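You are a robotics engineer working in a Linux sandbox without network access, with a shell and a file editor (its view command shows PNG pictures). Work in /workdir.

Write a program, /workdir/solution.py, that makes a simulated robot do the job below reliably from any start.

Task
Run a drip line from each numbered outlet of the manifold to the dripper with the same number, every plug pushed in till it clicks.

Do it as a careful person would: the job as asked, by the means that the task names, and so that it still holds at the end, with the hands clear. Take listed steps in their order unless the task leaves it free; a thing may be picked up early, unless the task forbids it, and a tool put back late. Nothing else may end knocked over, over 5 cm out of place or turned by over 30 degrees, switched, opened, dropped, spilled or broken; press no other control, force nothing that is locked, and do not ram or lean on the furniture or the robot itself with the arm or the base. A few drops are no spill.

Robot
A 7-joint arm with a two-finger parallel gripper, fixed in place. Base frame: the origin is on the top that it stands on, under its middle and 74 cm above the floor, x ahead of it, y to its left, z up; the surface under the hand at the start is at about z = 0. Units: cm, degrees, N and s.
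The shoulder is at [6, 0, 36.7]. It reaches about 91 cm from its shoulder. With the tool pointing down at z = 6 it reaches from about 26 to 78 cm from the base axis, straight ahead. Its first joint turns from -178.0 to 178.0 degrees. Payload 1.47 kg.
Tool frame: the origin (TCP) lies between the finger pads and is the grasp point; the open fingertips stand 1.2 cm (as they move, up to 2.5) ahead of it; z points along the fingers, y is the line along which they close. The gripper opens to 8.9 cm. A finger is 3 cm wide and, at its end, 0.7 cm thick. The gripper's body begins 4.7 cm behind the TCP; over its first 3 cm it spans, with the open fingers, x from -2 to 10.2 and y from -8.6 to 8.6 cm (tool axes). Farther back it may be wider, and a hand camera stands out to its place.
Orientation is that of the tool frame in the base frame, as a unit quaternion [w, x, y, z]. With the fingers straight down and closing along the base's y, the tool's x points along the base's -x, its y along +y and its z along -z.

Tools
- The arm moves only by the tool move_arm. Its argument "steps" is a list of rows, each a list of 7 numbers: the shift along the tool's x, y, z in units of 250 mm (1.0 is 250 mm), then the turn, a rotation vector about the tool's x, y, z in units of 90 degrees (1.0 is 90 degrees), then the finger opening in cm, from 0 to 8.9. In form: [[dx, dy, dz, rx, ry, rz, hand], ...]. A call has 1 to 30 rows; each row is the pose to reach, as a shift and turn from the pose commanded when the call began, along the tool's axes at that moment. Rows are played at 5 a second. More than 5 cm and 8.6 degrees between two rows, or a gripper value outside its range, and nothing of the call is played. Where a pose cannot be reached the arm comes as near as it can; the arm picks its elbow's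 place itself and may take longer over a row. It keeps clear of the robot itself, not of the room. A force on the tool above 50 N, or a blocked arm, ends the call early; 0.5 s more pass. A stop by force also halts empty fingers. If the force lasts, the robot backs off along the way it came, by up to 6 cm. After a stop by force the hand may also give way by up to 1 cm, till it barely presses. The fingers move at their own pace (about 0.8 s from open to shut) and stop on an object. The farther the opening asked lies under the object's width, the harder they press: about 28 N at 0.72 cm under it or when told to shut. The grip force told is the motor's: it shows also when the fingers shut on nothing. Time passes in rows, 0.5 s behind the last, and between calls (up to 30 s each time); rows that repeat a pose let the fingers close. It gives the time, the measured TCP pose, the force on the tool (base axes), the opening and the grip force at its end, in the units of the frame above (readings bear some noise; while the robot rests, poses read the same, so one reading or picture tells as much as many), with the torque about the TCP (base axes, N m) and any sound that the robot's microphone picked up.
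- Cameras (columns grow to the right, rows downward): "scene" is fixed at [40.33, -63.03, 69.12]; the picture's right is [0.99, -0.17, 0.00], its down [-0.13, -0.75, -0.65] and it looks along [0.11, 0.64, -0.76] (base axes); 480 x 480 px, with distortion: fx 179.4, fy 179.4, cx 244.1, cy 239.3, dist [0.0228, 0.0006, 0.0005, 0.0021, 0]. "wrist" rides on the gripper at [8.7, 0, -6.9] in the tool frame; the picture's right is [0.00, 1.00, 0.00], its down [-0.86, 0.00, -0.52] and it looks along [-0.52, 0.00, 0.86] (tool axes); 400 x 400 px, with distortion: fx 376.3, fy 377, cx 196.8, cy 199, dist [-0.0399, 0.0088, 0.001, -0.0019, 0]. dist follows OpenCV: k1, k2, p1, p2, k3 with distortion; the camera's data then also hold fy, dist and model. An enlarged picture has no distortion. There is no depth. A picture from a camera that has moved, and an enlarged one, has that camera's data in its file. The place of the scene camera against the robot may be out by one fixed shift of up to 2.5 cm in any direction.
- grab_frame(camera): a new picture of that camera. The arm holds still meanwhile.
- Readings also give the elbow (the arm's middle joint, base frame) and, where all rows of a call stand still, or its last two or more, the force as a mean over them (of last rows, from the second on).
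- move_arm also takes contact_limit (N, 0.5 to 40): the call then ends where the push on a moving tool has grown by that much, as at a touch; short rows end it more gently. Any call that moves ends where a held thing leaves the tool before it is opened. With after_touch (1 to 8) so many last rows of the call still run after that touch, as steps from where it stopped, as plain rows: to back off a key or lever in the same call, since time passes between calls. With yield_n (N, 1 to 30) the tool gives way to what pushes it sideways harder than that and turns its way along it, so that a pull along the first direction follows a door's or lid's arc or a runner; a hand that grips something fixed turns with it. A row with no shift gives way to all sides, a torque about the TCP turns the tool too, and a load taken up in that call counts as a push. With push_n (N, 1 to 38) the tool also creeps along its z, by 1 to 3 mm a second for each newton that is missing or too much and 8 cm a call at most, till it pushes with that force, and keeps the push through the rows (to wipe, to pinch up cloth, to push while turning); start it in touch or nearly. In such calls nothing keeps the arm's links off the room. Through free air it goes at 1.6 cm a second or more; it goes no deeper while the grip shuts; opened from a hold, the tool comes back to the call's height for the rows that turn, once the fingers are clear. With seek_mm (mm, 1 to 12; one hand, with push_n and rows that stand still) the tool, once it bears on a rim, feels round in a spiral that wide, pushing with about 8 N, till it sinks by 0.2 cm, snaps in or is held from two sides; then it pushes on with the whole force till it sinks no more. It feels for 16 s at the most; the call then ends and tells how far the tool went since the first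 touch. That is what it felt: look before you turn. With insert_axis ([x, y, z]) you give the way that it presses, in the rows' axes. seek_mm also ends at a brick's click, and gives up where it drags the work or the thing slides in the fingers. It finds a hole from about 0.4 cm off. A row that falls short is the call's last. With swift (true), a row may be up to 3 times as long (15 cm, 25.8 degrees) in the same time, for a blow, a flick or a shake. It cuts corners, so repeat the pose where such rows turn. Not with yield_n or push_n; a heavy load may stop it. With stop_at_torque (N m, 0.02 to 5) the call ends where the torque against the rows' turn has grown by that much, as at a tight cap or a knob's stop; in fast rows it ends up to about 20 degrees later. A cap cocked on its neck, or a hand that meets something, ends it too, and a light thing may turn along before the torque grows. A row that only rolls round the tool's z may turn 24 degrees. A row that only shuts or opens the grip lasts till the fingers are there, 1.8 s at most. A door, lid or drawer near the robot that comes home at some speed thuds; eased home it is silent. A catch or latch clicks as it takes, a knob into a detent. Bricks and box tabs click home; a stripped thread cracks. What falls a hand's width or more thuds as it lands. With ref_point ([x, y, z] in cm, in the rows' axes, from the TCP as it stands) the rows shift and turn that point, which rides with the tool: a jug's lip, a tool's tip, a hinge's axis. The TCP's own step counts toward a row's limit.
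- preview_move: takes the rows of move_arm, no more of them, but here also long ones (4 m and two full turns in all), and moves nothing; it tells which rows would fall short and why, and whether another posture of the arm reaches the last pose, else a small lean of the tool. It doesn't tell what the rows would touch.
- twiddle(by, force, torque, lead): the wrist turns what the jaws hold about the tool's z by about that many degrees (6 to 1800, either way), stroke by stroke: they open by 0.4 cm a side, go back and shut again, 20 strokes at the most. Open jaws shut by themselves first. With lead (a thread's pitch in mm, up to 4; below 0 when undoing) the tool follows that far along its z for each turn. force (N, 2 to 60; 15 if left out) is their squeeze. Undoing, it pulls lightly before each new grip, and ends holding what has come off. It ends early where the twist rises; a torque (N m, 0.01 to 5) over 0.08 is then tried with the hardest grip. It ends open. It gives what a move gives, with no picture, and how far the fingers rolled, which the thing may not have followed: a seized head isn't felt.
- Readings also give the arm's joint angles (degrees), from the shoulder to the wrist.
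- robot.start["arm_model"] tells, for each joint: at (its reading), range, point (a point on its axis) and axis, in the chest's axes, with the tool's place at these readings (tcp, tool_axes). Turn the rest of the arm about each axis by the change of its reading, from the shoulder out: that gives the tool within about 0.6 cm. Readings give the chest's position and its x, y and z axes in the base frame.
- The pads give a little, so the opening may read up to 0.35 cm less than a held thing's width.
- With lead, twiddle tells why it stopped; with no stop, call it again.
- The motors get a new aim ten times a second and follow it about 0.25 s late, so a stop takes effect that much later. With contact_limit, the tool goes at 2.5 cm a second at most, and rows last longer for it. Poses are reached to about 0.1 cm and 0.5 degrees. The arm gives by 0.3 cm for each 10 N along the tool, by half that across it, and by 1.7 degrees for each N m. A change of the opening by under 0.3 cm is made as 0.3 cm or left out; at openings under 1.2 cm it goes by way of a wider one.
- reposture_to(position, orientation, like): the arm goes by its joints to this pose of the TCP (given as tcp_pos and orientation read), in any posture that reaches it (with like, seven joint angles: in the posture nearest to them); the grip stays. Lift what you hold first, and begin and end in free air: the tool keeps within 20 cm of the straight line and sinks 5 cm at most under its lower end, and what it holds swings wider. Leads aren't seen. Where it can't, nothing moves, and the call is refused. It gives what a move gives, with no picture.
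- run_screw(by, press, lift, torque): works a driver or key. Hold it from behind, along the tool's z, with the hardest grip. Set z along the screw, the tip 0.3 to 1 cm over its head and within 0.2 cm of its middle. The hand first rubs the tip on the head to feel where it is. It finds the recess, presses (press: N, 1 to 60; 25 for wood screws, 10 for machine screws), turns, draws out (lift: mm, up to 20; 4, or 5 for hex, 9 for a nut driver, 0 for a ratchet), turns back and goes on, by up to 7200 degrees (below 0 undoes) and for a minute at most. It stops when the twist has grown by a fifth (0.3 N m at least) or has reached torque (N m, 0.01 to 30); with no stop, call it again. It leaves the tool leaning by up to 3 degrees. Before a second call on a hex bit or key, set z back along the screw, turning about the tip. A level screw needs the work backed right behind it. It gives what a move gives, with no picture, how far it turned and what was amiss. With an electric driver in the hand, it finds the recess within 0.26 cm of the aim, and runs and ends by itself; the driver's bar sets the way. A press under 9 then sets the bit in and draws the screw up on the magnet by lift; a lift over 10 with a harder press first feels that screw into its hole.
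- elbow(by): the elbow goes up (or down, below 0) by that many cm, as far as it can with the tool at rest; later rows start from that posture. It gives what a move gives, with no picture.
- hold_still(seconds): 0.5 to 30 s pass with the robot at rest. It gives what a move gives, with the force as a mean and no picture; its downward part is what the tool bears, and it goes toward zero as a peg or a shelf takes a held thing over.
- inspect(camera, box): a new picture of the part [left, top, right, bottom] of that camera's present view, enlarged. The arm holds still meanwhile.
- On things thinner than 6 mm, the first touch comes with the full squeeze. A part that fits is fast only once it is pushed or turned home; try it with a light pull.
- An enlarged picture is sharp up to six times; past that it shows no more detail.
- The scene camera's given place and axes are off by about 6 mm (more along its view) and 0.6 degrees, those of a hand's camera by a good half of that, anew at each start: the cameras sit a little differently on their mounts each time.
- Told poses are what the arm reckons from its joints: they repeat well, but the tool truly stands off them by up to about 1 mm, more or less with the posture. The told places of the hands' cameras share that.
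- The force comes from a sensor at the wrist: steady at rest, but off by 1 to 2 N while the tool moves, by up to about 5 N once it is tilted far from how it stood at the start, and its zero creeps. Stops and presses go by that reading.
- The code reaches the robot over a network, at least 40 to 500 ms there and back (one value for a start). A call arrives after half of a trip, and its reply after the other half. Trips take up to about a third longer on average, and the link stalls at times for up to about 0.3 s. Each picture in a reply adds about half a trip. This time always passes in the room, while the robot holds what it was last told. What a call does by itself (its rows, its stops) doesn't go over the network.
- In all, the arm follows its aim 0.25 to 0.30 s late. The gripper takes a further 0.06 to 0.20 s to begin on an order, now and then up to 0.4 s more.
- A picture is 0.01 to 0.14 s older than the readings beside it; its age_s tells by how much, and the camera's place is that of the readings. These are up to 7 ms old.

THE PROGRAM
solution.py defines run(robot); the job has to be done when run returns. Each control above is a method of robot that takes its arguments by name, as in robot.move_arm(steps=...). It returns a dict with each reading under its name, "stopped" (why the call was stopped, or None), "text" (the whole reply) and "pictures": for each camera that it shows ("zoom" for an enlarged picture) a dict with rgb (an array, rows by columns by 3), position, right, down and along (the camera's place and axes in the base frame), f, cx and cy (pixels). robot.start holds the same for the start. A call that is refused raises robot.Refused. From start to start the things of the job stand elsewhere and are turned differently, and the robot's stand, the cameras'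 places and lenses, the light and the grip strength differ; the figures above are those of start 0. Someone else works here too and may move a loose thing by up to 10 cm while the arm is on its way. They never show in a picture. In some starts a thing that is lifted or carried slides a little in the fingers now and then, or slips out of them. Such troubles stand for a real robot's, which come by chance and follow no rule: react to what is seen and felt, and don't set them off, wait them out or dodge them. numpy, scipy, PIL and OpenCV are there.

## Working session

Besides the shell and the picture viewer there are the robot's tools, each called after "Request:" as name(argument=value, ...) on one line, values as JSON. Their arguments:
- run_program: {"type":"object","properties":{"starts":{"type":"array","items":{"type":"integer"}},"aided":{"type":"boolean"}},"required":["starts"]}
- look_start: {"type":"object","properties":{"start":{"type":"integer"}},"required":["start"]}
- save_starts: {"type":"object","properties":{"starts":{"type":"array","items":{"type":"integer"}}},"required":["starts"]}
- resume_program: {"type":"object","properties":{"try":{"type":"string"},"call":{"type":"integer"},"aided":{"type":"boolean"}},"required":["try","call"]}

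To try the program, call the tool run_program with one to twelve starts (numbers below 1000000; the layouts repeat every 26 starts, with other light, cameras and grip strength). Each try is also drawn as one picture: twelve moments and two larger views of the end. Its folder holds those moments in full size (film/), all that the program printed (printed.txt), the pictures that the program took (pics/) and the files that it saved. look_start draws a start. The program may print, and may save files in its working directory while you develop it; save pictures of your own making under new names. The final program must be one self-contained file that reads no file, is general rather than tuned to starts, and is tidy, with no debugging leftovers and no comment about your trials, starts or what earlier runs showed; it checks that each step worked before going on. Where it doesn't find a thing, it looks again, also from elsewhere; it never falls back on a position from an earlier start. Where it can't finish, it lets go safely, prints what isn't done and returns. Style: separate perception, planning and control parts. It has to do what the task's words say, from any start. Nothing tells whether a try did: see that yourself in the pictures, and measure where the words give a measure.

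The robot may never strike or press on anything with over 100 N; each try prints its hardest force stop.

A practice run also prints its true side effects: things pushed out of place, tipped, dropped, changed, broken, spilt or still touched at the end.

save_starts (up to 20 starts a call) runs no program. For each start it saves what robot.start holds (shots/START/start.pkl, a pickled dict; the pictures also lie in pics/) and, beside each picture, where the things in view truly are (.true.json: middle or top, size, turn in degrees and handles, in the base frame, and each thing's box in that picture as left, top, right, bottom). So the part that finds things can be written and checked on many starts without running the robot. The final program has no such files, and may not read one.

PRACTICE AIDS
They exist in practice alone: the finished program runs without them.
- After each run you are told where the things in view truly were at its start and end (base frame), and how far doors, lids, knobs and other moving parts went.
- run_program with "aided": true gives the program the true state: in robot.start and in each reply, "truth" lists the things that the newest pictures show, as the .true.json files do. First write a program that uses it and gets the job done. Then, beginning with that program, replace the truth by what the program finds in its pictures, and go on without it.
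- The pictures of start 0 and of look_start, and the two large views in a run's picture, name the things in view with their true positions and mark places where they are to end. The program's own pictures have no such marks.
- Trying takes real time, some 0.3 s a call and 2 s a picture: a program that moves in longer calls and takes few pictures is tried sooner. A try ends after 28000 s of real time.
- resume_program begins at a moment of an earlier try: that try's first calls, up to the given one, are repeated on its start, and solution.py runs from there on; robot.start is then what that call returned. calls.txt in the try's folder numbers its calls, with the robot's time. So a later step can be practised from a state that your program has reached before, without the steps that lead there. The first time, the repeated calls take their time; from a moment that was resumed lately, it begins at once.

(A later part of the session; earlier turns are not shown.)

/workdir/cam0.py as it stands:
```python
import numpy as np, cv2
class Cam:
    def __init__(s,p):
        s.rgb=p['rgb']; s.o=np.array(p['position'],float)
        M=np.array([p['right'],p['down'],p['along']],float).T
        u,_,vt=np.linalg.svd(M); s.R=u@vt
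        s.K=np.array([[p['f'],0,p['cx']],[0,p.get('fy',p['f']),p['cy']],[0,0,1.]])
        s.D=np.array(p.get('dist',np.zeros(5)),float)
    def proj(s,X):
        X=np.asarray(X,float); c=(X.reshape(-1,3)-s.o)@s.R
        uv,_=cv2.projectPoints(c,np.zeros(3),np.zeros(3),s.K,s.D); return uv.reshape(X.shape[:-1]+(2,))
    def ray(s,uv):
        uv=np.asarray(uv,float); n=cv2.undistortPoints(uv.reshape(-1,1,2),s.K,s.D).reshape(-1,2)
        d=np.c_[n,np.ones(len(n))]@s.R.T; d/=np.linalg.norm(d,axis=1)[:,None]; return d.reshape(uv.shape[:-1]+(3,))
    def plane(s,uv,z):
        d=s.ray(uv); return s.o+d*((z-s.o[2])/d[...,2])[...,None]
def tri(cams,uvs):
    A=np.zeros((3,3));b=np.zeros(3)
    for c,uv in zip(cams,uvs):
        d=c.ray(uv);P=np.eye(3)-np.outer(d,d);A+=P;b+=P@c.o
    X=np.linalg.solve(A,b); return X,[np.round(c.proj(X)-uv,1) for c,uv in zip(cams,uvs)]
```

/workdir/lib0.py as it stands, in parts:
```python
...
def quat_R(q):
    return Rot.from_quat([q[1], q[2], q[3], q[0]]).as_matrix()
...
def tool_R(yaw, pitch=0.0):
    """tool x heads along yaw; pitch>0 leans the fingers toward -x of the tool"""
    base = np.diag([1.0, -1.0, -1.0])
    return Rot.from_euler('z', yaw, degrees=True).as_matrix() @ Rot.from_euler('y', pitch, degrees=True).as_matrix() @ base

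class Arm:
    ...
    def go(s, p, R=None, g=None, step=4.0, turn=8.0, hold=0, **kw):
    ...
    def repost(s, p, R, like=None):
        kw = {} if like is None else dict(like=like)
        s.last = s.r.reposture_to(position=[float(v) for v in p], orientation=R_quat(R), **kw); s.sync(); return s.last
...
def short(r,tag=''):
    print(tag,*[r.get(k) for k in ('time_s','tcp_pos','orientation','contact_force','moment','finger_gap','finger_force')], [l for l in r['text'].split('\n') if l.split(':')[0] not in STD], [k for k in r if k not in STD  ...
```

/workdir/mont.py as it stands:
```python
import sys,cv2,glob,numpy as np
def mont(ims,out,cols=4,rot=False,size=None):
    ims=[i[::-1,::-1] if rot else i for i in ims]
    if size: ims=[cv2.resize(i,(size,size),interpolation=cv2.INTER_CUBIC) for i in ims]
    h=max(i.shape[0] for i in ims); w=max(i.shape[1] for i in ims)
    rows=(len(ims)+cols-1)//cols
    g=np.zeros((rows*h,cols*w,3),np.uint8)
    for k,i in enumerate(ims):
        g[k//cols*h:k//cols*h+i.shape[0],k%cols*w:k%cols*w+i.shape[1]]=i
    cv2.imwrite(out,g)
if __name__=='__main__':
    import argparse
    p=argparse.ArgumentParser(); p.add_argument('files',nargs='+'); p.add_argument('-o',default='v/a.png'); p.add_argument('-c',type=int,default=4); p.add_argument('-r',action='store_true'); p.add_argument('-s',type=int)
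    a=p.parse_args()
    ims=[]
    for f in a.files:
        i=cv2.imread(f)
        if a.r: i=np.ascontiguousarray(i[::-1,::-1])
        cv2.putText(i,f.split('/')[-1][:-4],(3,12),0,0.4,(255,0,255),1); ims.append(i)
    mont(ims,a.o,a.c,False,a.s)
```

Request:
run_program(starts=[12,13,14,15,16,17,18,19,20,22,23,25], aided=true)

```text
start 12: the program ran to its end; ended at 27 s after 23 calls; force stops 0; side effects: none; picture: runs/012_start12/film.png
truly, at the start (base frame, cm): drip line middle [45.9, -2.8, 0.5]; drip line plug middle [35.2, -6.7, 0.7], turned 97.0 degrees; drip line plug middle [34.5, -4.3, 0.8], turned 110.0 degrees; drip line middle [44.4, 2.9, 0.5]; drip line plug middle [33.2, 6.8, 0.7], turned 58.0 degrees; drip line plug middle [36.1, 10.9, 0.7], turned 59.0 degrees; drip line middle [45.4, 15.6, 0.3]; drip line plug middle [33.7, 15.6, 0.7], turned 78.0 degrees; drip line plug middle [34.8, 20.5, 0.7], turned 78.0 degrees; drip line middle [53.8, 31.8, 0.3]; drip line plug middle [42.2, 33.9, 0.7], turned 67.0 degrees; drip line plug middle [44.2, 38.5, 0.7], turned 67.0 degrees; drip line middle [62.9, 48.2, 0.3]; drip line plug middle [51.3, 46.7, 0.7], turned 85.0 degrees; drip line plug middle [51.7, 51.7, 0.7], turned 85.0 degrees
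truly, at the end (base frame, cm): drip line middle [45.9, -2.8, 0.5]; drip line plug middle [35.2, -6.7, 0.7], turned 97.0 degrees; drip line plug middle [34.5, -4.3, 0.8], turned 110.0 degrees; drip line middle [44.4, 2.9, 0.5]; drip line plug middle [33.2, 6.8, 0.7], turned 58.0 degrees; drip line plug middle [36.1, 10.9, 0.7], turned 59.0 degrees; drip line middle [45.4, 15.6, 0.3]; drip line plug middle [33.7, 15.6, 0.7], turned 78.0 degrees; drip line plug middle [34.8, 20.5, 0.7], turned 78.0 degrees; drip line middle [53.8, 31.8, 0.3]; drip line plug middle [42.2, 33.9, 0.7], turned 67.0 degrees; drip line plug middle [44.2, 38.5, 0.7], turned 67.0 degrees; drip line middle [62.9, 48.2, 0.3]; drip line plug middle [51.3, 46.7, 0.7], turned 85.0 degrees; drip line plug middle [51.7, 51.7, 0.7], turned 85.0 degrees

start 13: the program ran to its end; ended at 28 s after 23 calls; force stops 0; side effects: none; picture: runs/012_start13/film.png
truly, at the start (base frame, cm): drip line middle [49.9, -47.4, 0.3]; drip line plug middle [39.8, -53.2, 0.7], turned 108.0 degrees; drip line plug middle [38.2, -48.5, 0.7], turned 108.0 degrees; drip line middle [52.7, -36.9, 0.3]; drip line plug middle [41.3, -39.5, 0.7], turned 90.0 degrees; drip line plug middle [41.3, -34.5, 0.7], turned 90.0 degrees; drip line middle [48.8, -25.4, 0.3]; drip line plug middle [37.6, -22.1, 0.7], turned 61.0 degrees; drip line plug middle [40.0, -17.7, 0.7], turned 61.0 degrees; drip line middle [47.1, -14.1, 0.3]; drip line plug middle [36.0, -10.5, 0.7], turned 60.0 degrees; drip line plug middle [38.5, -6.2, 0.7], turned 60.0 degrees; drip line middle [57.0, -6.3, 0.3]; drip line plug middle [45.8, -3.0, 0.7], turned 61.0 degrees; drip line plug middle [48.3, 1.4, 0.7],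 turned 61.0 degrees
truly, at the end (base frame, cm): drip line middle [49.9, -47.4, 0.3]; drip line middle [52.7, -36.9, 0.3]; drip line plug middle [41.3, -34.5, 0.7], turned 90.0 degrees; drip line middle [48.8, -25.4, 0.3]; drip line plug middle [37.6, -22.1, 0.7], turned 61.0 degrees; drip line plug middle [40.0, -17.7, 0.7], turned 61.0 degrees; drip line middle [47.1, -14.1, 0.3]; drip line plug middle [36.0, -10.5, 0.7], turned 60.0 degrees; drip line plug middle [38.5, -6.2, 0.7], turned 60.0 degrees; drip line middle [57.0, -6.3, 0.3]; drip line plug middle [45.8, -3.0, 0.7], turned 61.0 degrees; drip line plug middle [48.3, 1.4, 0.7], turned 61.0 degrees

start 14: the program ran to its end; ended at 27 s after 23 calls; force stops 0; side effects: none; picture: runs/012_start14/film.png
truly, at the start (base frame, cm): drip line middle [51.2, -38.8, 0.9]; drip line plug middle [50.7, -52.1, 0.7], turned 163.0 degrees; drip line plug middle [39.0, -43.8, 0.8], turned 129.0 degrees; drip line middle [53.7, -36.6, 0.3]; drip line plug middle [41.8, -37.2, 0.7], turned 78.0 degrees; drip line plug middle [43.5, -30.1, 0.7], turned 70.0 degrees; drip line middle [55.2, -20.7, 0.3]; drip line plug middle [43.9, -23.7, 0.7], turned 92.0 degrees; drip line plug middle [43.6, -18.7, 0.7], turned 92.0 degrees; drip line middle [46.6, -14.3, 0.3]; drip line plug middle [34.5, -14.8, 0.7], turned 68.0 degrees; drip line plug middle [36.4, -10.2, 0.7], turned 68.0 degrees; drip line middle [54.5, 2.4, 0.3]; drip line plug middle [42.8, 3.3, 0.7], turned 73.0 degrees; drip line plug middle [44.2, 8.1, 0.7], turned 73.0 degrees
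truly, at the end (base frame, cm): drip line middle [51.2, -38.8, 0.9]; drip line plug middle [50.7, -52.1, 0.7], turned 163.0 degrees; drip line plug middle [39.0, -43.8, 0.8], turned 129.0 degrees; drip line middle [53.7, -36.6, 0.3]; drip line plug middle [41.8, -37.2, 0.7], turned 78.0 degrees; drip line plug middle [43.5, -30.1, 0.7], turned 70.0 degrees; drip line middle [55.2, -20.7, 0.3]; drip line plug middle [43.9, -23.7, 0.7], turned 92.0 degrees; drip line plug middle [43.6, -18.7, 0.7], turned 92.0 degrees; drip line middle [46.6, -14.3, 0.3]; drip line plug middle [34.5, -14.8, 0.7], turned 68.0 degrees; drip line plug middle [36.4, -10.2, 0.7], turned 68.0 degrees; drip line middle [54.5, 2.4, 0.3]

start 15: the program ran to its end; ended at 25 s after 23 calls; force stops 0; side effects: none; picture: runs/012_start15/film.png
truly, at the start (base frame, cm): drip line middle [45.5, 5.8, 0.3]; drip line plug middle [33.9, 7.3, 0.7], turned 70.0 degrees; drip line plug middle [35.6, 12.0, 0.7], turned 70.0 degrees; drip line middle [49.8, 18.2, 0.3]; drip line plug middle [38.1, 18.9, 0.7], turned 74.0 degrees; drip line plug middle [39.4, 23.7, 0.7], turned 74.0 degrees; drip line middle [50.2, 40.9, 0.3]; drip line plug middle [42.5, 32.0, 0.7], turned 127.0 degrees; drip line plug middle [39.5, 36.0, 0.7], turned 127.0 degrees; drip line middle [46.2, 57.9, 0.5]; drip line plug middle [40.7, 47.3, 0.8], turned 140.0 degrees; drip line plug middle [35.8, 52.1, 0.7], turned 131.0 degrees; drip line middle [48.8, 53.9, 0.6]; drip line plug middle [37.5, 57.9, 1.1], turned 58.0 degrees; drip line plug middle [41.6, 63.4, 0.8], turned 49.0 degrees
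truly, at the end (base frame, cm): drip line middle [45.5, 5.8, 0.3]; drip line plug middle [33.9, 7.3, 0.7], turned 70.0 degrees; drip line plug middle [35.6, 12.0, 0.7], turned 70.0 degrees; drip line middle [49.8, 18.2, 0.3]; drip line plug middle [38.1, 18.9, 0.7], turned 74.0 degrees; drip line plug middle [39.4, 23.7, 0.7], turned 74.0 degrees; drip line middle [50.2, 40.9, 0.3]; drip line plug middle [42.5, 32.0, 0.7], turned 127.0 degrees; drip line plug middle [39.5, 36.0, 0.7], turned 127.0 degrees; drip line middle [46.2, 57.9, 0.5]; drip line plug middle [40.7, 47.3, 0.8], turned 140.0 degrees; drip line plug middle [35.8, 52.1, 0.7], turned 131.0 degrees; drip line middle [48.8, 53.9, 0.6]; drip line plug middle [37.5, 57.9, 1.1], turned 58.0 degrees; drip line plug middle [41.6, 63.4, 0.8], turned 49.0 degrees

start 16: the program ran to its end; ended at 22 s after 23 calls; force stops 0; side effects: none; picture: runs/012_start16/film.png
truly, at the start (base frame, cm): drip line middle [46.1, -60.6, 0.3]; drip line plug middle [34.7, -58.0, 0.7], turned 65.0 degrees; drip line middle [51.8, -41.8, 0.5]; drip line plug middle [40.8, -45.7, 0.7], turned 97.0 degrees; drip line plug middle [40.0, -40.8, 0.7], turned 98.0 degrees; drip line middle [56.8, -36.7, 0.5]; drip line plug middle [46.3, -32.4, 0.8], turned 54.0 degrees; drip line plug middle [47.9, -29.0, 0.7], turned 60.0 degrees; drip line middle [56.5, -26.2, 0.3]; drip line plug middle [45.1, -23.4, 0.7], turned 64.0 degrees; drip line plug middle [47.3, -18.9, 0.7], turned 64.0 degrees; drip line middle [47.3, -14.2, 0.3]; drip line plug middle [35.6, -12.7, 0.7], turned 69.0 degrees; drip line plug middle [37.4, -8.0, 0.7], turned 69.0 degrees
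truly, at the end (base frame, cm): drip line middle [46.1, -60.6, 0.3]; drip line middle [51.8, -41.8, 0.5]; drip line middle [56.8, -36.7, 0.5]; drip line plug middle [46.3, -32.4, 0.8], turned 54.0 degrees; drip line plug middle [47.9, -29.0, 0.7], turned 60.0 degrees; drip line middle [56.5, -26.2, 0.3]; drip line plug middle [45.1, -23.4, 0.7], turned 64.0 degrees; drip line plug middle [47.3, -18.9, 0.7], turned 64.0 degrees; drip line middle [47.3, -14.2, 0.3]; drip line plug middle [35.6, -12.7, 0.7], turned 69.0 degrees; drip line plug middle [37.4, -8.0, 0.7], turned 69.0 degrees

start 17: the program ran to its end; ended at 29 s after 23 calls; force stops 0; side effects: none; picture: runs/012_start17/film.png
truly, at the start (base frame, cm): drip line middle [63.5, -47.2, 0.3]; drip line plug middle [51.1, -50.5, 0.7], turned 88.0 degrees; drip line plug middle [54.6, -37.3, 0.7], turned 54.0 degrees; drip line middle [45.8, -43.9, 0.3]; drip line plug middle [34.1, -42.7, 0.7], turned 73.0 degrees; drip line plug middle [35.7, -37.9, 0.7], turned 73.0 degrees; drip line middle [52.2, -26.8, 0.3]; drip line plug middle [42.7, -33.7, 0.7], turned 113.0 degrees; drip line plug middle [40.7, -29.1, 0.7], turned 113.0 degrees; drip line middle [54.7, -11.2, 0.3]; drip line plug middle [44.8, -17.4, 0.7], turned 110.0 degrees; drip line plug middle [43.1, -12.7, 0.7], turned 110.0 degrees; drip line middle [60.8, -1.4, 0.3]; drip line plug middle [49.1, -1.8, 0.7], turned 80.0 degrees; drip line plug middle [49.9, 3.1, 0.7], turned 80.0 degrees
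truly, at the end (base frame, cm): drip line middle [63.5, -47.2, 0.3]; drip line plug middle [51.1, -50.5, 0.7], turned 88.0 degrees; drip line plug middle [54.6, -37.3, 0.7], turned 54.0 degrees; drip line middle [45.8, -43.9, 0.3]; drip line plug middle [34.1, -42.7, 0.7], turned 73.0 degrees; drip line plug middle [35.7, -37.9, 0.7], turned 73.0 degrees; drip line middle [52.2, -26.8, 0.3]; drip line plug middle [42.7, -33.7, 0.7], turned 113.0 degrees; drip line plug middle [40.7, -29.1, 0.7], turned 113.0 degrees; drip line middle [54.7, -11.2, 0.3]; drip line plug middle [44.8, -17.4, 0.7], turned 110.0 degrees; drip line plug middle [43.1, -12.7, 0.7], turned 110.0 degrees; drip line middle [60.8, -1.4, 0.3]

start 18: the program ran to its end; ended at 27 s after 23 calls; force stops 0; side effects: none; picture: runs/012_start18/film.png
truly, at the start (base frame, cm): drip line middle [57.3, -50.1, 0.3]; drip line plug middle [46.1, -46.7, 0.7], turned 60.0 degrees; drip line plug middle [48.6, -42.3, 0.7], turned 60.0 degrees; drip line middle [46.9, -35.2, 0.3]; drip line plug middle [35.8, -31.7, 0.7], turned 60.0 degrees; drip line plug middle [38.3, -27.3, 0.7], turned 60.0 degrees; drip line middle [47.1, -22.7, 0.3]; drip line plug middle [35.4, -21.6, 0.7], turned 73.0 degrees; drip line plug middle [36.9, -16.9, 0.7], turned 73.0 degrees; drip line middle [54.6, -0.6, 0.3]; drip line plug middle [45.2, -7.6, 0.7], turned 114.0 degrees; drip line plug middle [43.1, -3.0, 0.7], turned 114.0 degrees; drip line middle [49.8, 13.5, 0.3]; drip line plug middle [38.9, 9.1, 0.7], turned 100.0 degrees; drip line plug middle [38.1, 14.0, 0.7], turned 100.0 degrees
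truly, at the end (base frame, cm): drip line middle [57.3, -50.1, 0.3]; drip line plug middle [46.1, -46.7, 0.7], turned 60.0 degrees; drip line plug middle [48.6, -42.3, 0.7], turned 60.0 degrees; drip line middle [46.9, -35.2, 0.3]; drip line plug middle [35.8, -31.7, 0.7], turned 60.0 degrees; drip line plug middle [38.3, -27.3, 0.7], turned 60.0 degrees; drip line middle [47.1, -22.7, 0.3]; drip line plug middle [35.4, -21.6, 0.7], turned 73.0 degrees; drip line plug middle [36.9, -16.9, 0.7], turned 73.0 degrees; drip line middle [54.6, -0.6, 0.3]; drip line plug middle [45.2, -7.6, 0.7], turned 114.0 degrees; drip line plug middle [43.1, -3.0, 0.7], turned 114.0 degrees; drip line plug middle [38.9, 9.1, 0.7], turned 100.0 degrees; drip line plug middle [38.1, 14.0, 0.7], turned 100.0 degrees

start 19: the program ran to its end; ended at 32 s after 23 calls; force stops 0; side effects: none; picture: runs/012_start19/film.png
truly, at the start (base frame, cm): drip line middle [53.2, 9.8, 0.3]; drip line plug middle [43.0, 3.9, 0.7], turned 108.0 degrees; drip line plug middle [41.5, 8.7, 0.7], turned 108.0 degrees; drip line middle [57.2, 28.5, 0.3]; drip line plug middle [48.0, 21.2, 0.7], turned 116.0 degrees; drip line plug middle [45.8, 25.8, 0.7], turned 115.0 degrees; drip line middle [50.3, 28.3, 0.5]; drip line plug middle [39.3, 24.4, 0.7], turned 94.0 degrees; drip line plug middle [38.9, 29.4, 0.7], turned 94.0 degrees; drip line middle [44.9, 50.9, 0.3]; drip line plug middle [33.3, 49.2, 0.7], turned 86.0 degrees; drip line plug middle [33.7, 54.2, 0.7], turned 86.0 degrees; drip line middle [49.5, 59.0, 0.3]; drip line plug middle [37.9, 57.9, 0.7], turned 83.0 degrees; drip line plug middle [38.5, 62.9, 0.7], turned 83.0 degrees
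truly, at the end (base frame, cm): drip line middle [53.2, 9.8, 0.3]; drip line plug middle [41.5, 8.7, 0.7], turned 108.0 degrees; drip line middle [57.2, 28.5, 0.3]; drip line plug middle [48.0, 21.2, 0.7], turned 116.0 degrees; drip line plug middle [45.8, 25.8, 0.7], turned 115.0 degrees; drip line middle [50.3, 28.3, 0.5]; drip line plug middle [39.3, 24.4, 0.7], turned 94.0 degrees; drip line plug middle [38.9, 29.4, 0.7], turned 94.0 degrees; drip line middle [44.9, 50.9, 0.3]; drip line plug middle [33.3, 49.2, 0.7], turned 86.0 degrees; drip line plug middle [33.7, 54.2, 0.7], turned 86.0 degrees; drip line middle [49.5, 59.0, 0.3]; drip line plug middle [37.9, 57.9, 0.7], turned 83.0 degrees; drip line plug middle [38.5, 62.9, 0.7], turned 83.0 degrees

start 20: the program ran to its end; ended at 25 s after 23 calls; force stops 0; side effects: none; picture: runs/012_start20/film.png
truly, at the start (base frame, cm): drip line middle [55.2, 2.1, 0.3]; drip line plug middle [43.7, 0.0, 0.7], turned 88.0 degrees; drip line plug middle [43.9, 5.0, 0.7], turned 88.0 degrees; drip line middle [51.4, 12.8, 0.3]; drip line plug middle [40.4, 9.0, 0.7], turned 97.0 degrees; drip line plug middle [39.7, 14.0, 0.7], turned 97.0 degrees; drip line middle [48.7, 21.3, 0.3]; drip line plug middle [36.8, 20.0, 0.7], turned 85.0 degrees; drip line plug middle [37.9, 25.3, 0.7], turned 83.0 degrees; drip line middle [45.6, 33.4, 0.3]; drip line plug middle [34.4, 34.3, 0.7], turned 72.0 degrees; drip line plug middle [34.9, 38.9, 0.7], turned 73.0 degrees; drip line middle [58.1, 48.7, 0.3]; drip line plug middle [46.5, 49.8, 0.7], turned 72.0 degrees; drip line plug middle [48.0, 54.5, 0.7], turned 72.0 degrees
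truly, at the end (base frame, cm): drip line middle [55.2, 2.1, 0.3]; drip line plug middle [43.7, 0.0, 0.7], turned 88.0 degrees; drip line plug middle [43.9, 5.0, 0.7], turned 88.0 degrees; drip line middle [51.4, 12.8, 0.3]; drip line plug middle [40.4, 9.0, 0.7], turned 97.0 degrees; drip line plug middle [39.7, 14.0, 0.7], turned 97.0 degrees; drip line middle [48.7, 21.3, 0.3]; drip line plug middle [36.8, 20.0, 0.7], turned 85.0 degrees; drip line plug middle [37.9, 25.3, 0.7], turned 83.0 degrees; drip line middle [45.6, 33.4, 0.3]; drip line plug middle [34.4, 34.3, 0.7], turned 72.0 degrees; drip line middle [58.1, 48.7, 0.3]

start 22: the program ran to its end; ended at 30 s after 23 calls; force stops 0; side effects: none; picture: runs/012_start22/film.png
truly, at the start (base frame, cm): drip line middle [44.8, 1.8, 0.3]; drip line plug middle [33.1, 1.6, 0.7], turned 78.0 degrees; drip line plug middle [34.1, 6.5, 0.7], turned 78.0 degrees; drip line middle [53.9, 15.2, 0.3]; drip line plug middle [44.1, 8.7, 0.7], turned 111.0 degrees; drip line plug middle [42.3, 13.4, 0.7], turned 111.0 degrees; drip line middle [51.3, 27.2, 0.3]; drip line plug middle [40.2, 23.6, 0.7], turned 96.0 degrees; drip line plug middle [39.7, 28.6, 0.7], turned 96.0 degrees; drip line middle [45.0, 46.5, 0.6]; drip line plug middle [34.0, 42.6, 0.7], turned 99.0 degrees; drip line plug middle [33.7, 45.6, 0.8], turned 105.0 degrees; drip line middle [45.3, 48.6, 0.7]; drip line plug middle [33.5, 50.2, 0.7], turned 67.0 degrees; drip line plug middle [37.1, 58.0, 0.8], turned 53.0 degrees
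truly, at the end (base frame, cm): drip line middle [44.8, 1.8, 0.3]; drip line plug middle [33.1, 1.6, 0.7], turned 78.0 degrees; drip line plug middle [34.1, 6.5, 0.7], turned 78.0 degrees; drip line middle [53.9, 15.2, 0.3]; drip line plug middle [44.1, 8.7, 0.7], turned 111.0 degrees; drip line plug middle [42.3, 13.4, 0.7], turned 111.0 degrees; drip line middle [51.3, 27.2, 0.3]; drip line plug middle [40.2, 23.6, 0.7], turned 96.0 degrees; drip line plug middle [39.7, 28.6, 0.7], turned 96.0 degrees; drip line middle [45.0, 46.5, 0.6]; drip line plug middle [34.0, 42.6, 0.7], turned 99.0 degrees; drip line plug middle [33.7, 45.6, 0.8], turned 105.0 degrees; drip line middle [45.3, 48.6, 0.7]; drip line plug middle [33.5, 50.2, 0.7], turned 67.0 degrees; drip line plug middle [37.1, 58.0, 0.8], turned 53.0 degrees

start 23: the program ran to its end; ended at 24 s after 23 calls; force stops 0; side effects: none; picture: runs/012_start23/film.png
truly, at the start (base frame, cm): drip line middle [38.8, -57.6, 0.3]; drip line plug middle [28.2, -52.6, 0.7], turned 52.0 degrees; drip line plug middle [31.3, -48.6, 0.7], turned 52.0 degrees; drip line middle [44.3, -44.6, 0.3]; drip line plug middle [33.6, -39.8, 0.7], turned 54.0 degrees; drip line plug middle [36.5, -35.8, 0.7], turned 54.0 degrees; drip line middle [48.9, -10.5, 0.6]; drip line plug middle [38.5, -15.9, 0.7], turned 105.0 degrees; drip line plug middle [37.3, -11.1, 0.8], turned 105.0 degrees; drip line middle [49.3, -1.8, 0.6]; drip line plug middle [38.2, 2.0, 0.7], turned 59.0 degrees; drip line plug middle [40.8, 6.3, 0.7], turned 59.0 degrees; drip line middle [49.4, 19.9, 0.3]; drip line plug middle [39.8, 13.3, 0.7], turned 112.0 degrees; drip line plug middle [37.9, 17.9, 0.7], turned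 112.0 degrees
truly, at the end (base frame, cm): drip line middle [38.8, -57.6, 0.3]; drip line plug middle [28.2, -52.6, 0.7], turned 52.0 degrees; drip line plug middle [31.3, -48.6, 0.7], turned 52.0 degrees; drip line middle [44.3, -44.6, 0.3]; drip line plug middle [33.6, -39.8, 0.7], turned 54.0 degrees; drip line plug middle [36.5, -35.8, 0.7], turned 54.0 degrees; drip line middle [48.9, -10.5, 0.6]; drip line plug middle [38.5, -15.9, 0.7], turned 105.0 degrees; drip line plug middle [37.3, -11.1, 0.8], turned 105.0 degrees; drip line middle [49.3, -1.8, 0.6]; drip line plug middle [38.2, 2.0, 0.7], turned 59.0 degrees; drip line plug middle [40.8, 6.3, 0.7], turned 59.0 degrees; drip line plug middle [39.8, 13.3, 0.7], turned 112.0 degrees; drip line plug middle [37.9, 17.9, 0.7], turned 112.0 degrees

start 25: the program ran to its end; ended at 23 s after 23 calls; force stops 0; side effects: none; picture: runs/012_start25/film.png
truly, at the start (base frame, cm): drip line middle [53.6, -52.9, 0.3]; drip line plug middle [41.8, -52.9, 0.7], turned 78.0 degrees; drip line plug middle [42.9, -48.0, 0.7], turned 78.0 degrees; drip line middle [48.9, -31.9, 0.3]; drip line plug middle [40.6, -40.2, 0.7], turned 123.0 degrees; drip line plug middle [37.9, -35.9, 0.7], turned 123.0 degrees; drip line middle [47.0, -23.8, 0.5]; drip line plug middle [35.8, -28.1, 0.7], turned 99.0 degrees; drip line plug middle [35.4, -21.9, 0.7], turned 94.0 degrees; drip line middle [46.8, -14.7, 0.5]; drip line plug middle [35.3, -14.7, 0.7], turned 80.0 degrees; drip line plug middle [35.6, -12.7, 0.8], turned 89.0 degrees; drip line middle [47.9, -8.2, 0.5]; drip line plug middle [37.2, -4.0, 0.7], turned 56.0 degrees; drip line plug middle [39.1, -0.6, 0.7], turned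 61.0 degrees
truly, at the end (base frame, cm): drip line middle [53.6, -52.9, 0.3]; drip line plug middle [41.8, -52.9, 0.7], turned 78.0 degrees; drip line plug middle [42.9, -48.0, 0.7], turned 78.0 degrees; drip line middle [48.9, -31.9, 0.3]; drip line plug middle [40.6, -40.2, 0.7], turned 123.0 degrees; drip line plug middle [37.9, -35.9, 0.7], turned 123.0 degrees; drip line middle [47.0, -23.8, 0.5]; drip line plug middle [35.8, -28.1, 0.7], turned 99.0 degrees; drip line plug middle [35.4, -21.9, 0.7], turned 94.0 degrees; drip line middle [46.8, -14.7, 0.5]; drip line plug middle [35.3, -14.7, 0.7], turned 80.0 degrees; drip line plug middle [35.6, -12.7, 0.8], turned 89.0 degrees; drip line middle [47.9, -8.2, 0.5]; drip line plug middle [37.2, -4.0, 0.7], turned 56.0 degrees; drip line plug middle [39.1, -0.6, 0.7], turned 61.0 degrees
```

```bash
cd /workdir; python3 -c "
import pickle,glob,cv2,numpy as np
from mont import mont
ims=[]
for s in (1,3,6,7):
    L=pickle.load(open(glob.glob(f'runs/01[12]_start{s}/log.pkl')[0],'rb'))
    ims+=[np.ascontiguousarray(l['pic']['rgb'][::-1,::-1,::-1]) for l in L if l['tag']=='front']
mont(ims,'v/a.png',5,size=360)
"
```

```text
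(no output)
```

View /workdir/v/a.png

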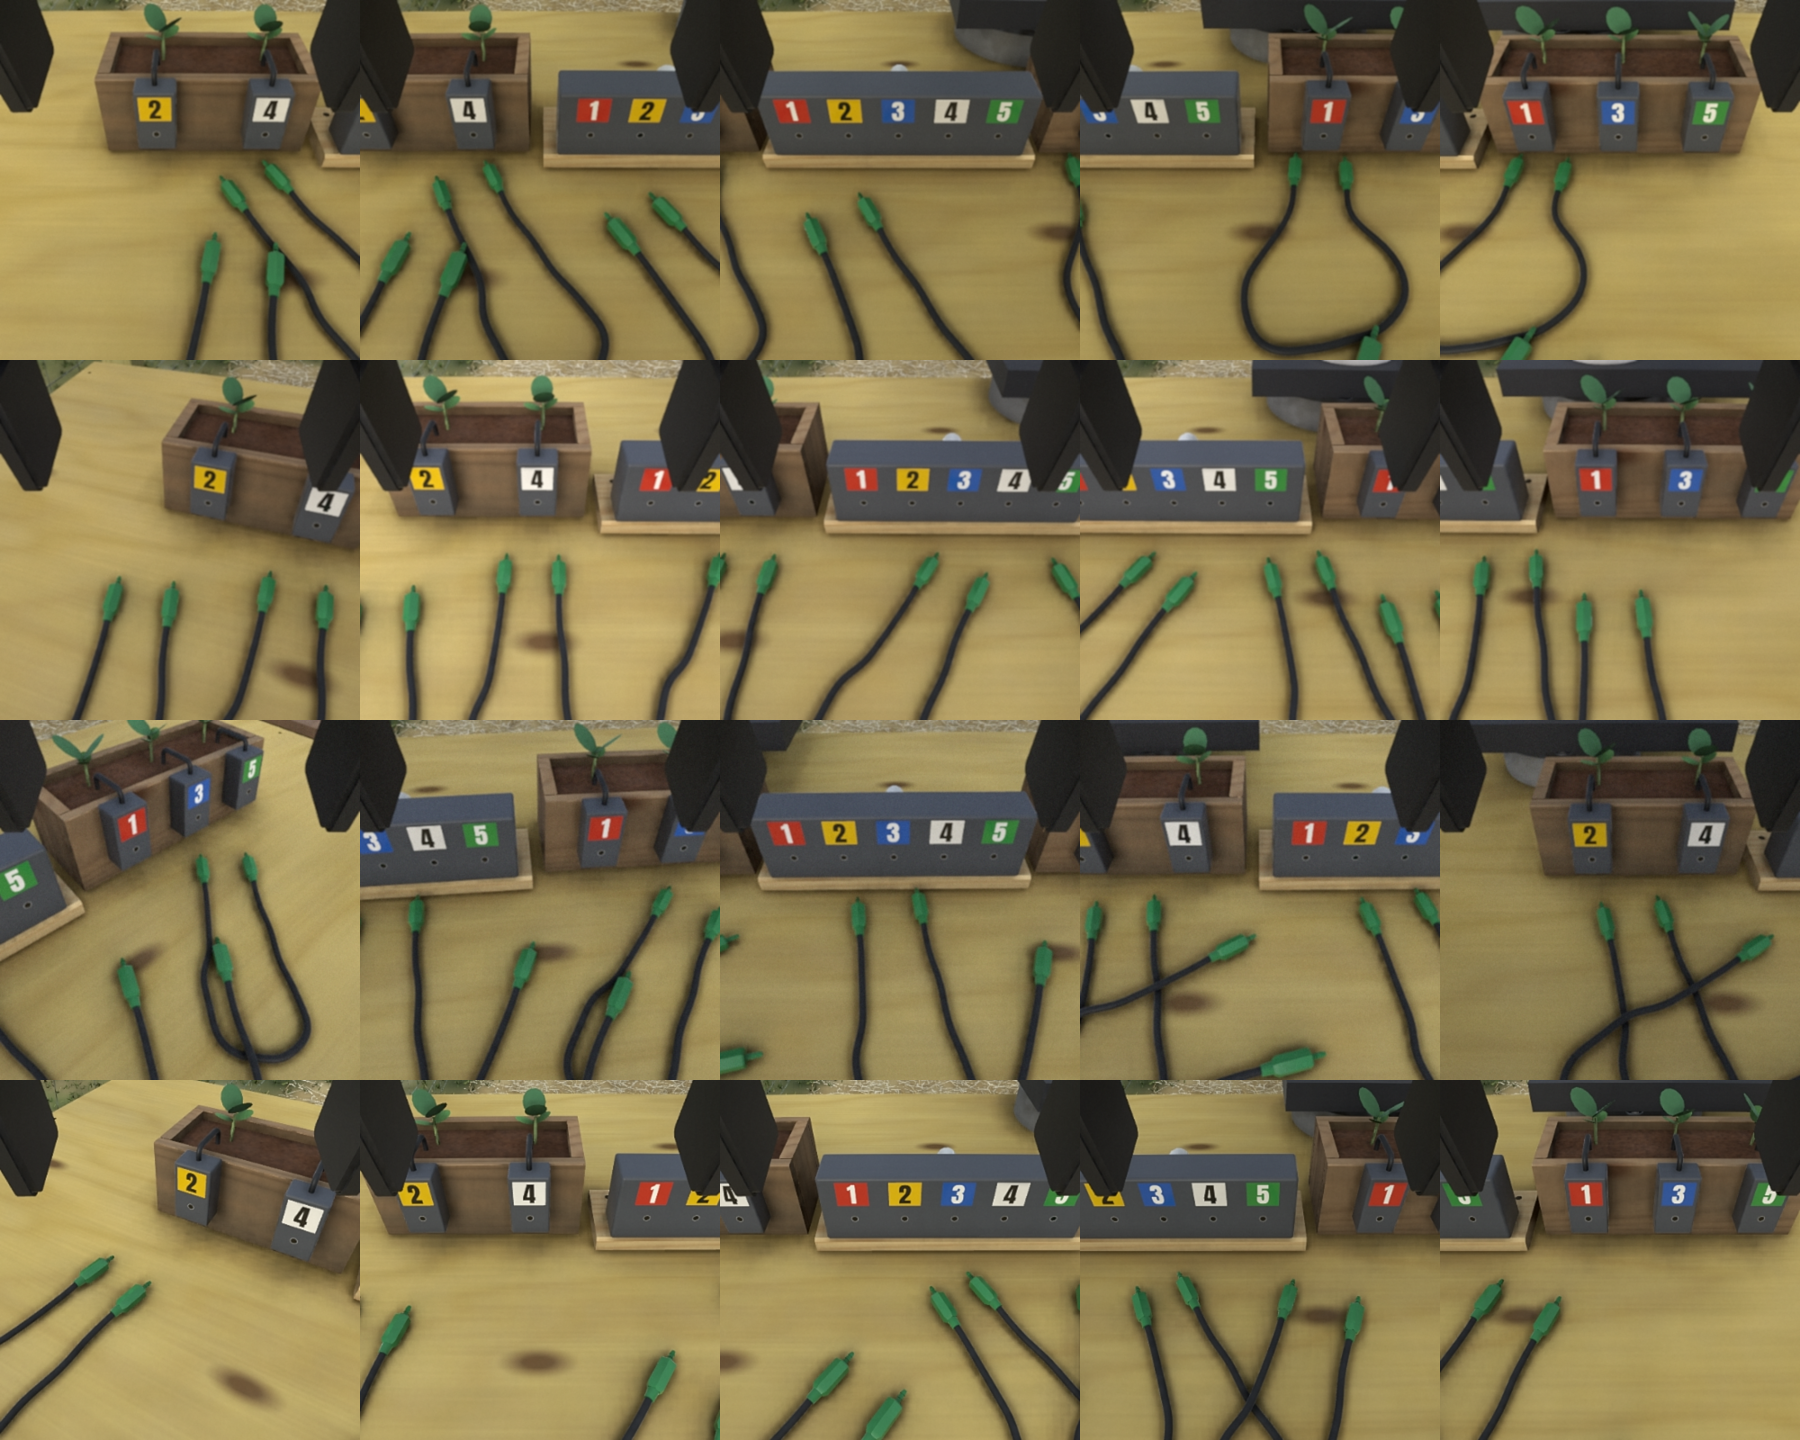

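```bash
cd /workdir; cat > t_lab.py <<'EOF'
import pickle,glob,cv2,numpy as np
from cam0 import *
from mont import mont
np.set_printoptions(precision=2,suppress=True,linewidth=200)
def labels(c):
    rgb=cv2.GaussianBlur(c.rgb,(0,0),0.6).astype(np.float32)
    hsv=cv2.cvtColor(rgb/255,cv2.COLOR_RGB2HSV); h,s,v=hsv[...,0],hsv[...,1],hsv[...,2]
    cls={'red':((h<18)|(h>340))&(s>0.55)&(v>0.3),'yellow':(h>35)&(h<70)&(s>0.6)&(v>0.4),'blue':(h>200)&(h<250)&(s>0.5)&(v>0.3),'green':(h>85)&(h<160)&(s>0.33)&(v>0.25),'white':(s<0.25)&(v>0.55)}
    out=[]
    for k,m in cls.items():
        cs,_=cv2.findContours(cv2.morphologyEx(m.astype(np.uint8),cv2.MORPH_CLOSE,np.ones((3,3))),cv2.RETR_EXTERNAL,cv2.CHAIN_APPROX_NONE)
        for q in cs:
            hull=cv2.convexHull(q); A=cv2.contourArea(hull)
            if A<150 or A>4000: continue
            M=cv2.moments(hull); uv=np.array([M['m10'],M['m01']])/M['m00']
            X=c.plane(uv,7.3); d=c.ray(hull[:,0].astype(float)); P=c.o+d*((X[0]-c.o[0])/d[:,0])[:,None]
            w,hh=np.ptp(P[:,1]),np.ptp(P[:,2]); fill=cv2.contourArea(P[:,1:].astype(np.float32))/(w*hh)
            if 2.1<w<3.1 and 2.0<hh<3.1 and fill>0.85: out.append((k,X,w,hh,fill,uv))
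    return out
if __name__=='__main__':
  for f in sorted(glob.glob('runs/01[12]_start*/log.pkl'),key=lambda f:int(f.split('start')[1].split('/')[0])):
    L=pickle.load(open(f,'rb')); G=[]
    for l in L:
        if l['tag']!='front': continue
        c=Cam(l['pic'])
        for k,X,w,h,fl,uv in labels(c):
            for g in G:
                if g[0]==k and np.linalg.norm(g[1][0]-X)<2.5: break
            else: g=[k,[],[],[],[]]; G.append(g)
            g[1].append(X); g[2].append(c); g[3].append(uv); g[4].append((w,h))
    G.sort(key=lambda g:g[1][0][1])
    Z=[tri(g[2],g[3])[0][2] for g in G if len(g[2])>1]
    X=np.array([np.mean(g[1],0) for g in G])
    print(f.split('/')[1][4:],''.join(g[0][0] for g in G),'x %.1f slope %.1f'%(X[:,0].mean(),np.degrees(np.polyfit(X[:,1],X[:,0],1)[0])),'y0 %.1f'%X[0,1],np.round(np.diff(X[:,1]),1),'z %.2f'%np.median(Z),np.median(np.vstack([g[4] for g in G]),0))
EOF
python3 t_lab.py
python3 -c "
import pickle,glob,cv2,numpy as np
from mont import mont
ims=[]
for s in (1,3):
    L=pickle.load(open(glob.glob(f'runs/01[12]_start{s}/log.pkl')[0],'rb'))
    ims+=[np.ascontiguousarray(l['pic']['rgb'][::-1,::-1,::-1]) for l in L if l['tag']=='finger']
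mont(ims,'v/a.png',3)
"
```

```text
start0 ywybwgbg x 31.5 slope -0.2 y0 -45.0 [10.  15.4  4.6  4.6  4.6 18.8  8.1] z 7.52 [2.92 2.5 ]
start1 ywrywgrg x 31.4 slope 0.0 y0 -50.1 [10.1 10.7  4.7  9.1  4.7 10.8 16.2] z 7.64 [2.91 2.42]
start2 ywrywgr x 31.7 slope 0.0 y0 -5.1 [10.  10.8  4.6  9.2  4.6 10.8] z 7.24 [2.84 2.41]
start3 ywyw x 32.3 slope -0.1 y0 -49.8 [ 9.6 15.5  9.1] z 6.47 [2.75 2.35]
start4 ywywg x 31.4 slope -0.1 y0 -5.0 [10.  15.4  9.2  4.6] z 7.31 [2.86 2.4 ]
start5 ywrybwgrg x 31.4 slope -0.2 y0 4.9 [10.  10.8  4.5  4.7  4.6  4.6 10.9 16.2] z 7.40 [2.85 2.42]
start6 ywywg x 31.1 slope -0.2 y0 4.7 [10.1 15.4  9.1  4.8] z 7.72 [2.9  2.41]
start7 ywrywgr x 31.5 slope -0.0 y0 -55.0 [10.1 10.8  4.6  9.2  4.6 10.9] z 7.48 [2.87 2.41]
start8 ywrybwgrbg x 32.0 slope 0.1 y0 -4.8 [10.  10.8  4.6  4.6  4.6  4.6 10.8  7.9  7.9] z 7.13 [2.79 2.32]
start9 ywrybwgr x 31.2 slope -0.1 y0 4.7 [10.  10.8  4.5  4.6  4.7  4.7 10.9] z 7.55 [2.84 2.42]
start10 ywrywgrg x 31.7 slope 0.0 y0 -5.1 [10.  10.8  4.5  9.3  4.5 10.8 15.9] z 7.19 [2.85 2.42]
start11 ywrywgrg x 32.3 slope 0.1 y0 -4.8 [ 9.9 10.9  4.4  9.3  4.5 10.8 15.5] z 6.68 [2.79 2.39]
start12 ywyw x 31.1 slope 0.1 y0 -5.0 [10.  15.3  9.3] z 7.35 [2.82 2.33]
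start13 ywywgg x 32.0 slope 0.1 y0 -54.3 [ 9.8 15.3  9.3  4.5 26.6] z 6.90 [2.77 2.32]
start14 ywywg x 31.7 slope -0.2 y0 -49.8 [10.  15.3  9.3  4.6] z 7.04 [2.83 2.41]
start15 ywrywgr x 31.7 slope 0.1 y0 5.0 [ 9.9 10.6  4.7  9.4  4.5 10.6] z 6.50 [2.74 2.33]
start16 ywrywgrg x 31.2 slope -0.0 y0 -60.1 [10.1 10.9  4.6  9.2  4.6 10.8 16.1] z 7.49 [2.9  2.44]
start17 ywyw x 32.1 slope 0.1 y0 -54.5 [10.  15.4  9.1] z 7.59 [2.87 2.41]
start18 ywrywgrg x 32.1 slope 0.0 y0 -49.6 [ 9.9 10.7  4.7  9.2  4.6 10.7 16. ] z 7.01 [2.8  2.34]
start19 ywywg x 31.4 slope -0.1 y0 5.2 [10.  15.4  9.2  4.6] z 7.31 [2.88 2.42]
start20 ywrywgrg x 31.9 slope 0.0 y0 -5.3 [10.  10.9  4.5  9.3  4.5 10.7 15.9] z 7.16 [2.85 2.4 ]
start22 ywybwgrb x 31.0 slope 0.0 y0 -5.7 [10.1 15.4  4.8  4.6  4.5 11.   8. ] z 7.60 [2.87 2.42]
start23 ywrywgrg x 32.0 slope -0.1 y0 -45.3 [10.  10.8  4.6  9.2  4.6 10.8 16.1] z 7.36 [2.89 2.49]
start25 ywrybwgr x 31.8 slope -0.1 y0 -49.6 [10.  10.8  4.6  4.7  4.5  4.6 10.7] z 7.37 [2.86 2.4 ]
```

View /workdir/v/a.png

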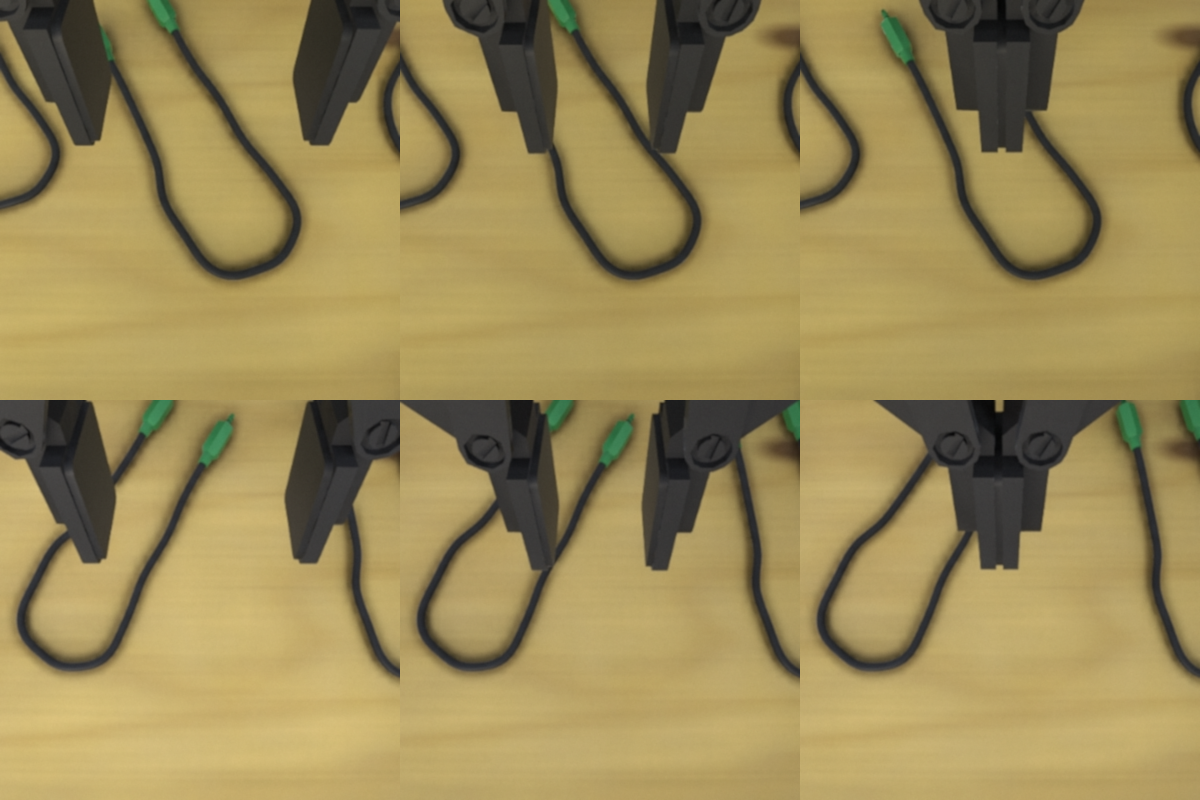

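```bash
cd /workdir; cat lib0.py > solution.py; cat >> solution.py <<'EOF'

import sys
def run(robot):
    sys.stdout=open('out.txt','w',buffering=1)
    a = Arm(robot)
    log=[]
    def pic(tag,box=None,cam='wrist'):
        r=robot.grab_frame(camera=cam) if box is None else robot.inspect(camera=cam,box=box)
        log.append(dict(tag=tag,pic=list(r['pictures'].values())[0],truth=r.get('truth'),state={k:v for k,v in a.last.items() if k not in('pictures','truth','text')}))
        return r.get('truth')
    def plugs(T): return [t for t in T if t['name']=='drip line plug']
    P=np.array([t['centre'] for t in plugs(robot.start['truth'])])
    y0={-55.5:-50,-45.3:-50,-43.4:-45,-6.7:-5}[P[:,1].min()]
    out={n:y0+20.8+4.6*(n-1) for n in range(1,6)}; dr={2:y0,4:y0+10,1:y0+50,3:y0+58,5:y0+66}
    XF=31.67
    def fix(p,R):
        for k in range(2):
            e=np.array(p)-a.last['tcp_pos']; Re=R@quat_R(a.last['orientation']).T
            a.go(a.p+e,Re@a.R,hold=1)
            if np.linalg.norm(np.array(p)-a.last['tcp_pos'])<0.06: break
    def top(y):
        a.go([a.p[0]+3,a.p[1],14]); a.go([48,y,38],tool_R(0,-28),g=8.9); return pic('top')
    def grasp(t):
        yaw=(t['yaw']-90+90)%180-90; u=np.array([np.cos(np.radians(yaw)),np.sin(np.radians(yaw)),0])
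        c=np.array(t['centre'])*[1,1,0]+0.5*u
        a.go(c+[0,0,12],tool_R(yaw),g=2.6); a.go(c+[0,0,8]); fix(c+[0,0,8],tool_R(yaw)); pic('hover'); pic('hoverz',[120,140,280,300])
        short(a.go(a.p-[0,0,5.3],step=1,hold=1),'down'); short(a.go(a.p,g=0),'shut'); pic('grip',[127,230,267,370])
        a.go(a.p+[0,0,6],step=2)
    def insert(y):
        a.go([40,y,9],tool_R(0),step=2); p=[XF+2.8+1.2,y,6.55]; a.go(p,step=2); fix(p,tool_R(0)); pic('pre',[147,300,247,400]); pic('hand',[127,230,267,370])
        a.go(a.p-[1.2,0,0],step=0.5)
        p0=a.p.copy(); R0=a.R.copy()
        short(a.go(p0-[2.3,0,0],Rot.from_euler('y',2.0,degrees=True).as_matrix()@R0,step=0.25,hold=2),'push')
        x=a.last['tcp_pos'][0]
        short(a.go([x,p0[1],p0[2]],R0,hold=1),'relax')
        a.go(a.p,g=2.4); pic('seat',[147,260,247,360])
        a.go(a.p+[0.5,0,5],step=2)
    a.repost([48,y0+33,38], tool_R(0,-28), like=[0, -10, 0, 125, 0, 40, 0])
    T=pic('top')
    lines=sorted([t['centre'] for t in robot.start['truth'] if t['name']=='drip line'],key=lambda c:c[1])
    order=[2,4,1,3,5]
    def idx(T):
        L=[]
        for t in T:
            if t['name']=='drip line': L.append([])
            else: L[-1].append(t)
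        return L
    try:
      for k,n in enumerate(order):
        T=top(lines[k][1]*0.8); L=idx(T)[k]
        side=0 if dr[n]<out[n] else -1
        grasp(L[side]); insert(dr[n])
        T=top((dr[n]+out[n])/2*0.8); L=idx(T)[k]; print(L)
        grasp([t for t in L if t['centre'][2]<3][0]); insert(out[n])
      top(y0+33)
    finally:
      pickle.dump(log, open('log.pkl','wb'))
EOF
```

```text
(no output)
```

Request:
run_program(starts=[3,0], aided=true)

```text
start 3: the program ran to its end; ended at 329 s after 248 calls; force stops 6, the hardest at 68 N; side effects: none; picture: runs/013_start3/film.png
truly, at the start (base frame, cm): drip line middle [52.6, -50.8, 0.3]; drip line plug middle [41.9, -55.5, 0.7], turned 101.0 degrees; drip line plug middle [40.9, -50.6, 0.7], turned 101.0 degrees; drip line middle [48.6, -40.7, 0.3]; drip line plug middle [37.1, -43.0, 0.7], turned 89.0 degrees; drip line plug middle [37.2, -38.0, 0.7], turned 89.0 degrees; drip line middle [47.8, -26.4, 0.3]; drip line plug middle [36.5, -23.1, 0.7], turned 61.0 degrees; drip line plug middle [38.9, -18.7, 0.7], turned 61.0 degrees; drip line middle [48.2, -6.0, 0.3]; drip line plug middle [37.4, -10.5, 0.7], turned 101.0 degrees; drip line plug middle [36.5, -5.6, 0.7], turned 101.0 degrees; drip line middle [52.8, 2.7, 0.3]; drip line plug middle [41.6, -0.7, 0.7], turned 95.0 degrees; drip line plug middle [41.2, 4.3, 0.7], turned 95.0 degrees
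truly, at the end (base frame, cm): drip line middle [42.7, -36.4, 2.3]; drip line plug middle [33.4, -49.5, 4.4], turned 103.0 degrees; drip line plug middle [32.7, -24.6, 4.5], turned 89.0 degrees; drip line middle [42.3, -28.2, 2.5]; drip line plug middle [32.7, -39.9, 4.5], turned 91.0 degrees; drip line plug middle [32.7, -15.4, 4.4], turned 89.0 degrees; drip line middle [41.7, -13.9, 3.2]; drip line plug middle [33.1, -29.1, 4.5], turned 94.0 degrees; drip line plug middle [33.2, 0.0, 4.4], turned 89.0 degrees; drip line middle [38.9, -7.4, 1.9]; drip line plug middle [32.5, -25.2, 0.7], turned 163.0 degrees; drip line plug middle [33.2, 8.0, 4.5], turned 91.0 degrees; drip line middle [46.5, 14.0, 1.5]; drip line plug middle [41.2, 1.6, 0.7], turned 142.0 degrees; drip line plug middle [33.2, 16.0, 4.5], turned 90.0 degrees

start 0: the program ran to its end; ended at 297 s after 249 calls; force stops 18, the hardest at 75 N; side effects: none; picture: runs/013_start0/film.png
truly, at the start (base frame, cm): drip line middle [50.3, -34.2, 0.8]; drip line plug middle [42.8, -43.4, 0.8], turned 130.0 degrees; drip line plug middle [39.3, -38.8, 0.8], turned 123.0 degrees; drip line middle [49.8, -31.3, 0.5]; drip line plug middle [37.6, -30.6, 0.7], turned 72.0 degrees; drip line plug middle [42.2, -21.1, 0.7], turned 49.0 degrees; drip line middle [49.2, -6.7, 0.3]; drip line plug middle [40.6, -14.6, 0.7], turned 120.0 degrees; drip line plug middle [38.1, -10.3, 0.7], turned 120.0 degrees; drip line middle [44.6, 6.5, 0.4]; drip line plug middle [36.7, -1.1, 0.7], turned 120.0 degrees; drip line middle [62.1, 13.9, 0.3]; drip line plug middle [51.4, 9.0, 0.7], turned 103.0 degrees; drip line plug middle [50.3, 13.8, 0.7], turned 103.0 degrees
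truly, at the end (base frame, cm): drip line middle [37.7, -33.4, 2.6]; drip line plug middle [33.3, -44.9, 4.4], turned 93.0 degrees; drip line plug middle [34.8, -26.7, 0.9], turned -99.0 degrees; drip line middle [43.7, -33.0, 1.6]; drip line plug middle [32.7, -35.0, 4.4], turned 90.0 degrees; drip line plug middle [33.0, -29.9, 0.7], turned 120.0 degrees; drip line middle [56.0, -1.8, 0.3]; drip line plug middle [55.6, -14.3, 0.7], turned 166.0 degrees; drip line plug middle [47.3, -10.2, 0.7], turned 149.0 degrees; drip line middle [46.0, -13.0, 1.9]; drip line plug middle [32.7, -15.0, 4.5], turned 90.0 degrees; drip line plug middle [39.6, -2.9, 0.8], turned 51.0 degrees; drip line middle [42.2, 7.9, 3.0]; drip line plug middle [33.2, -5.7, 4.5], turned 93.0 degrees
```

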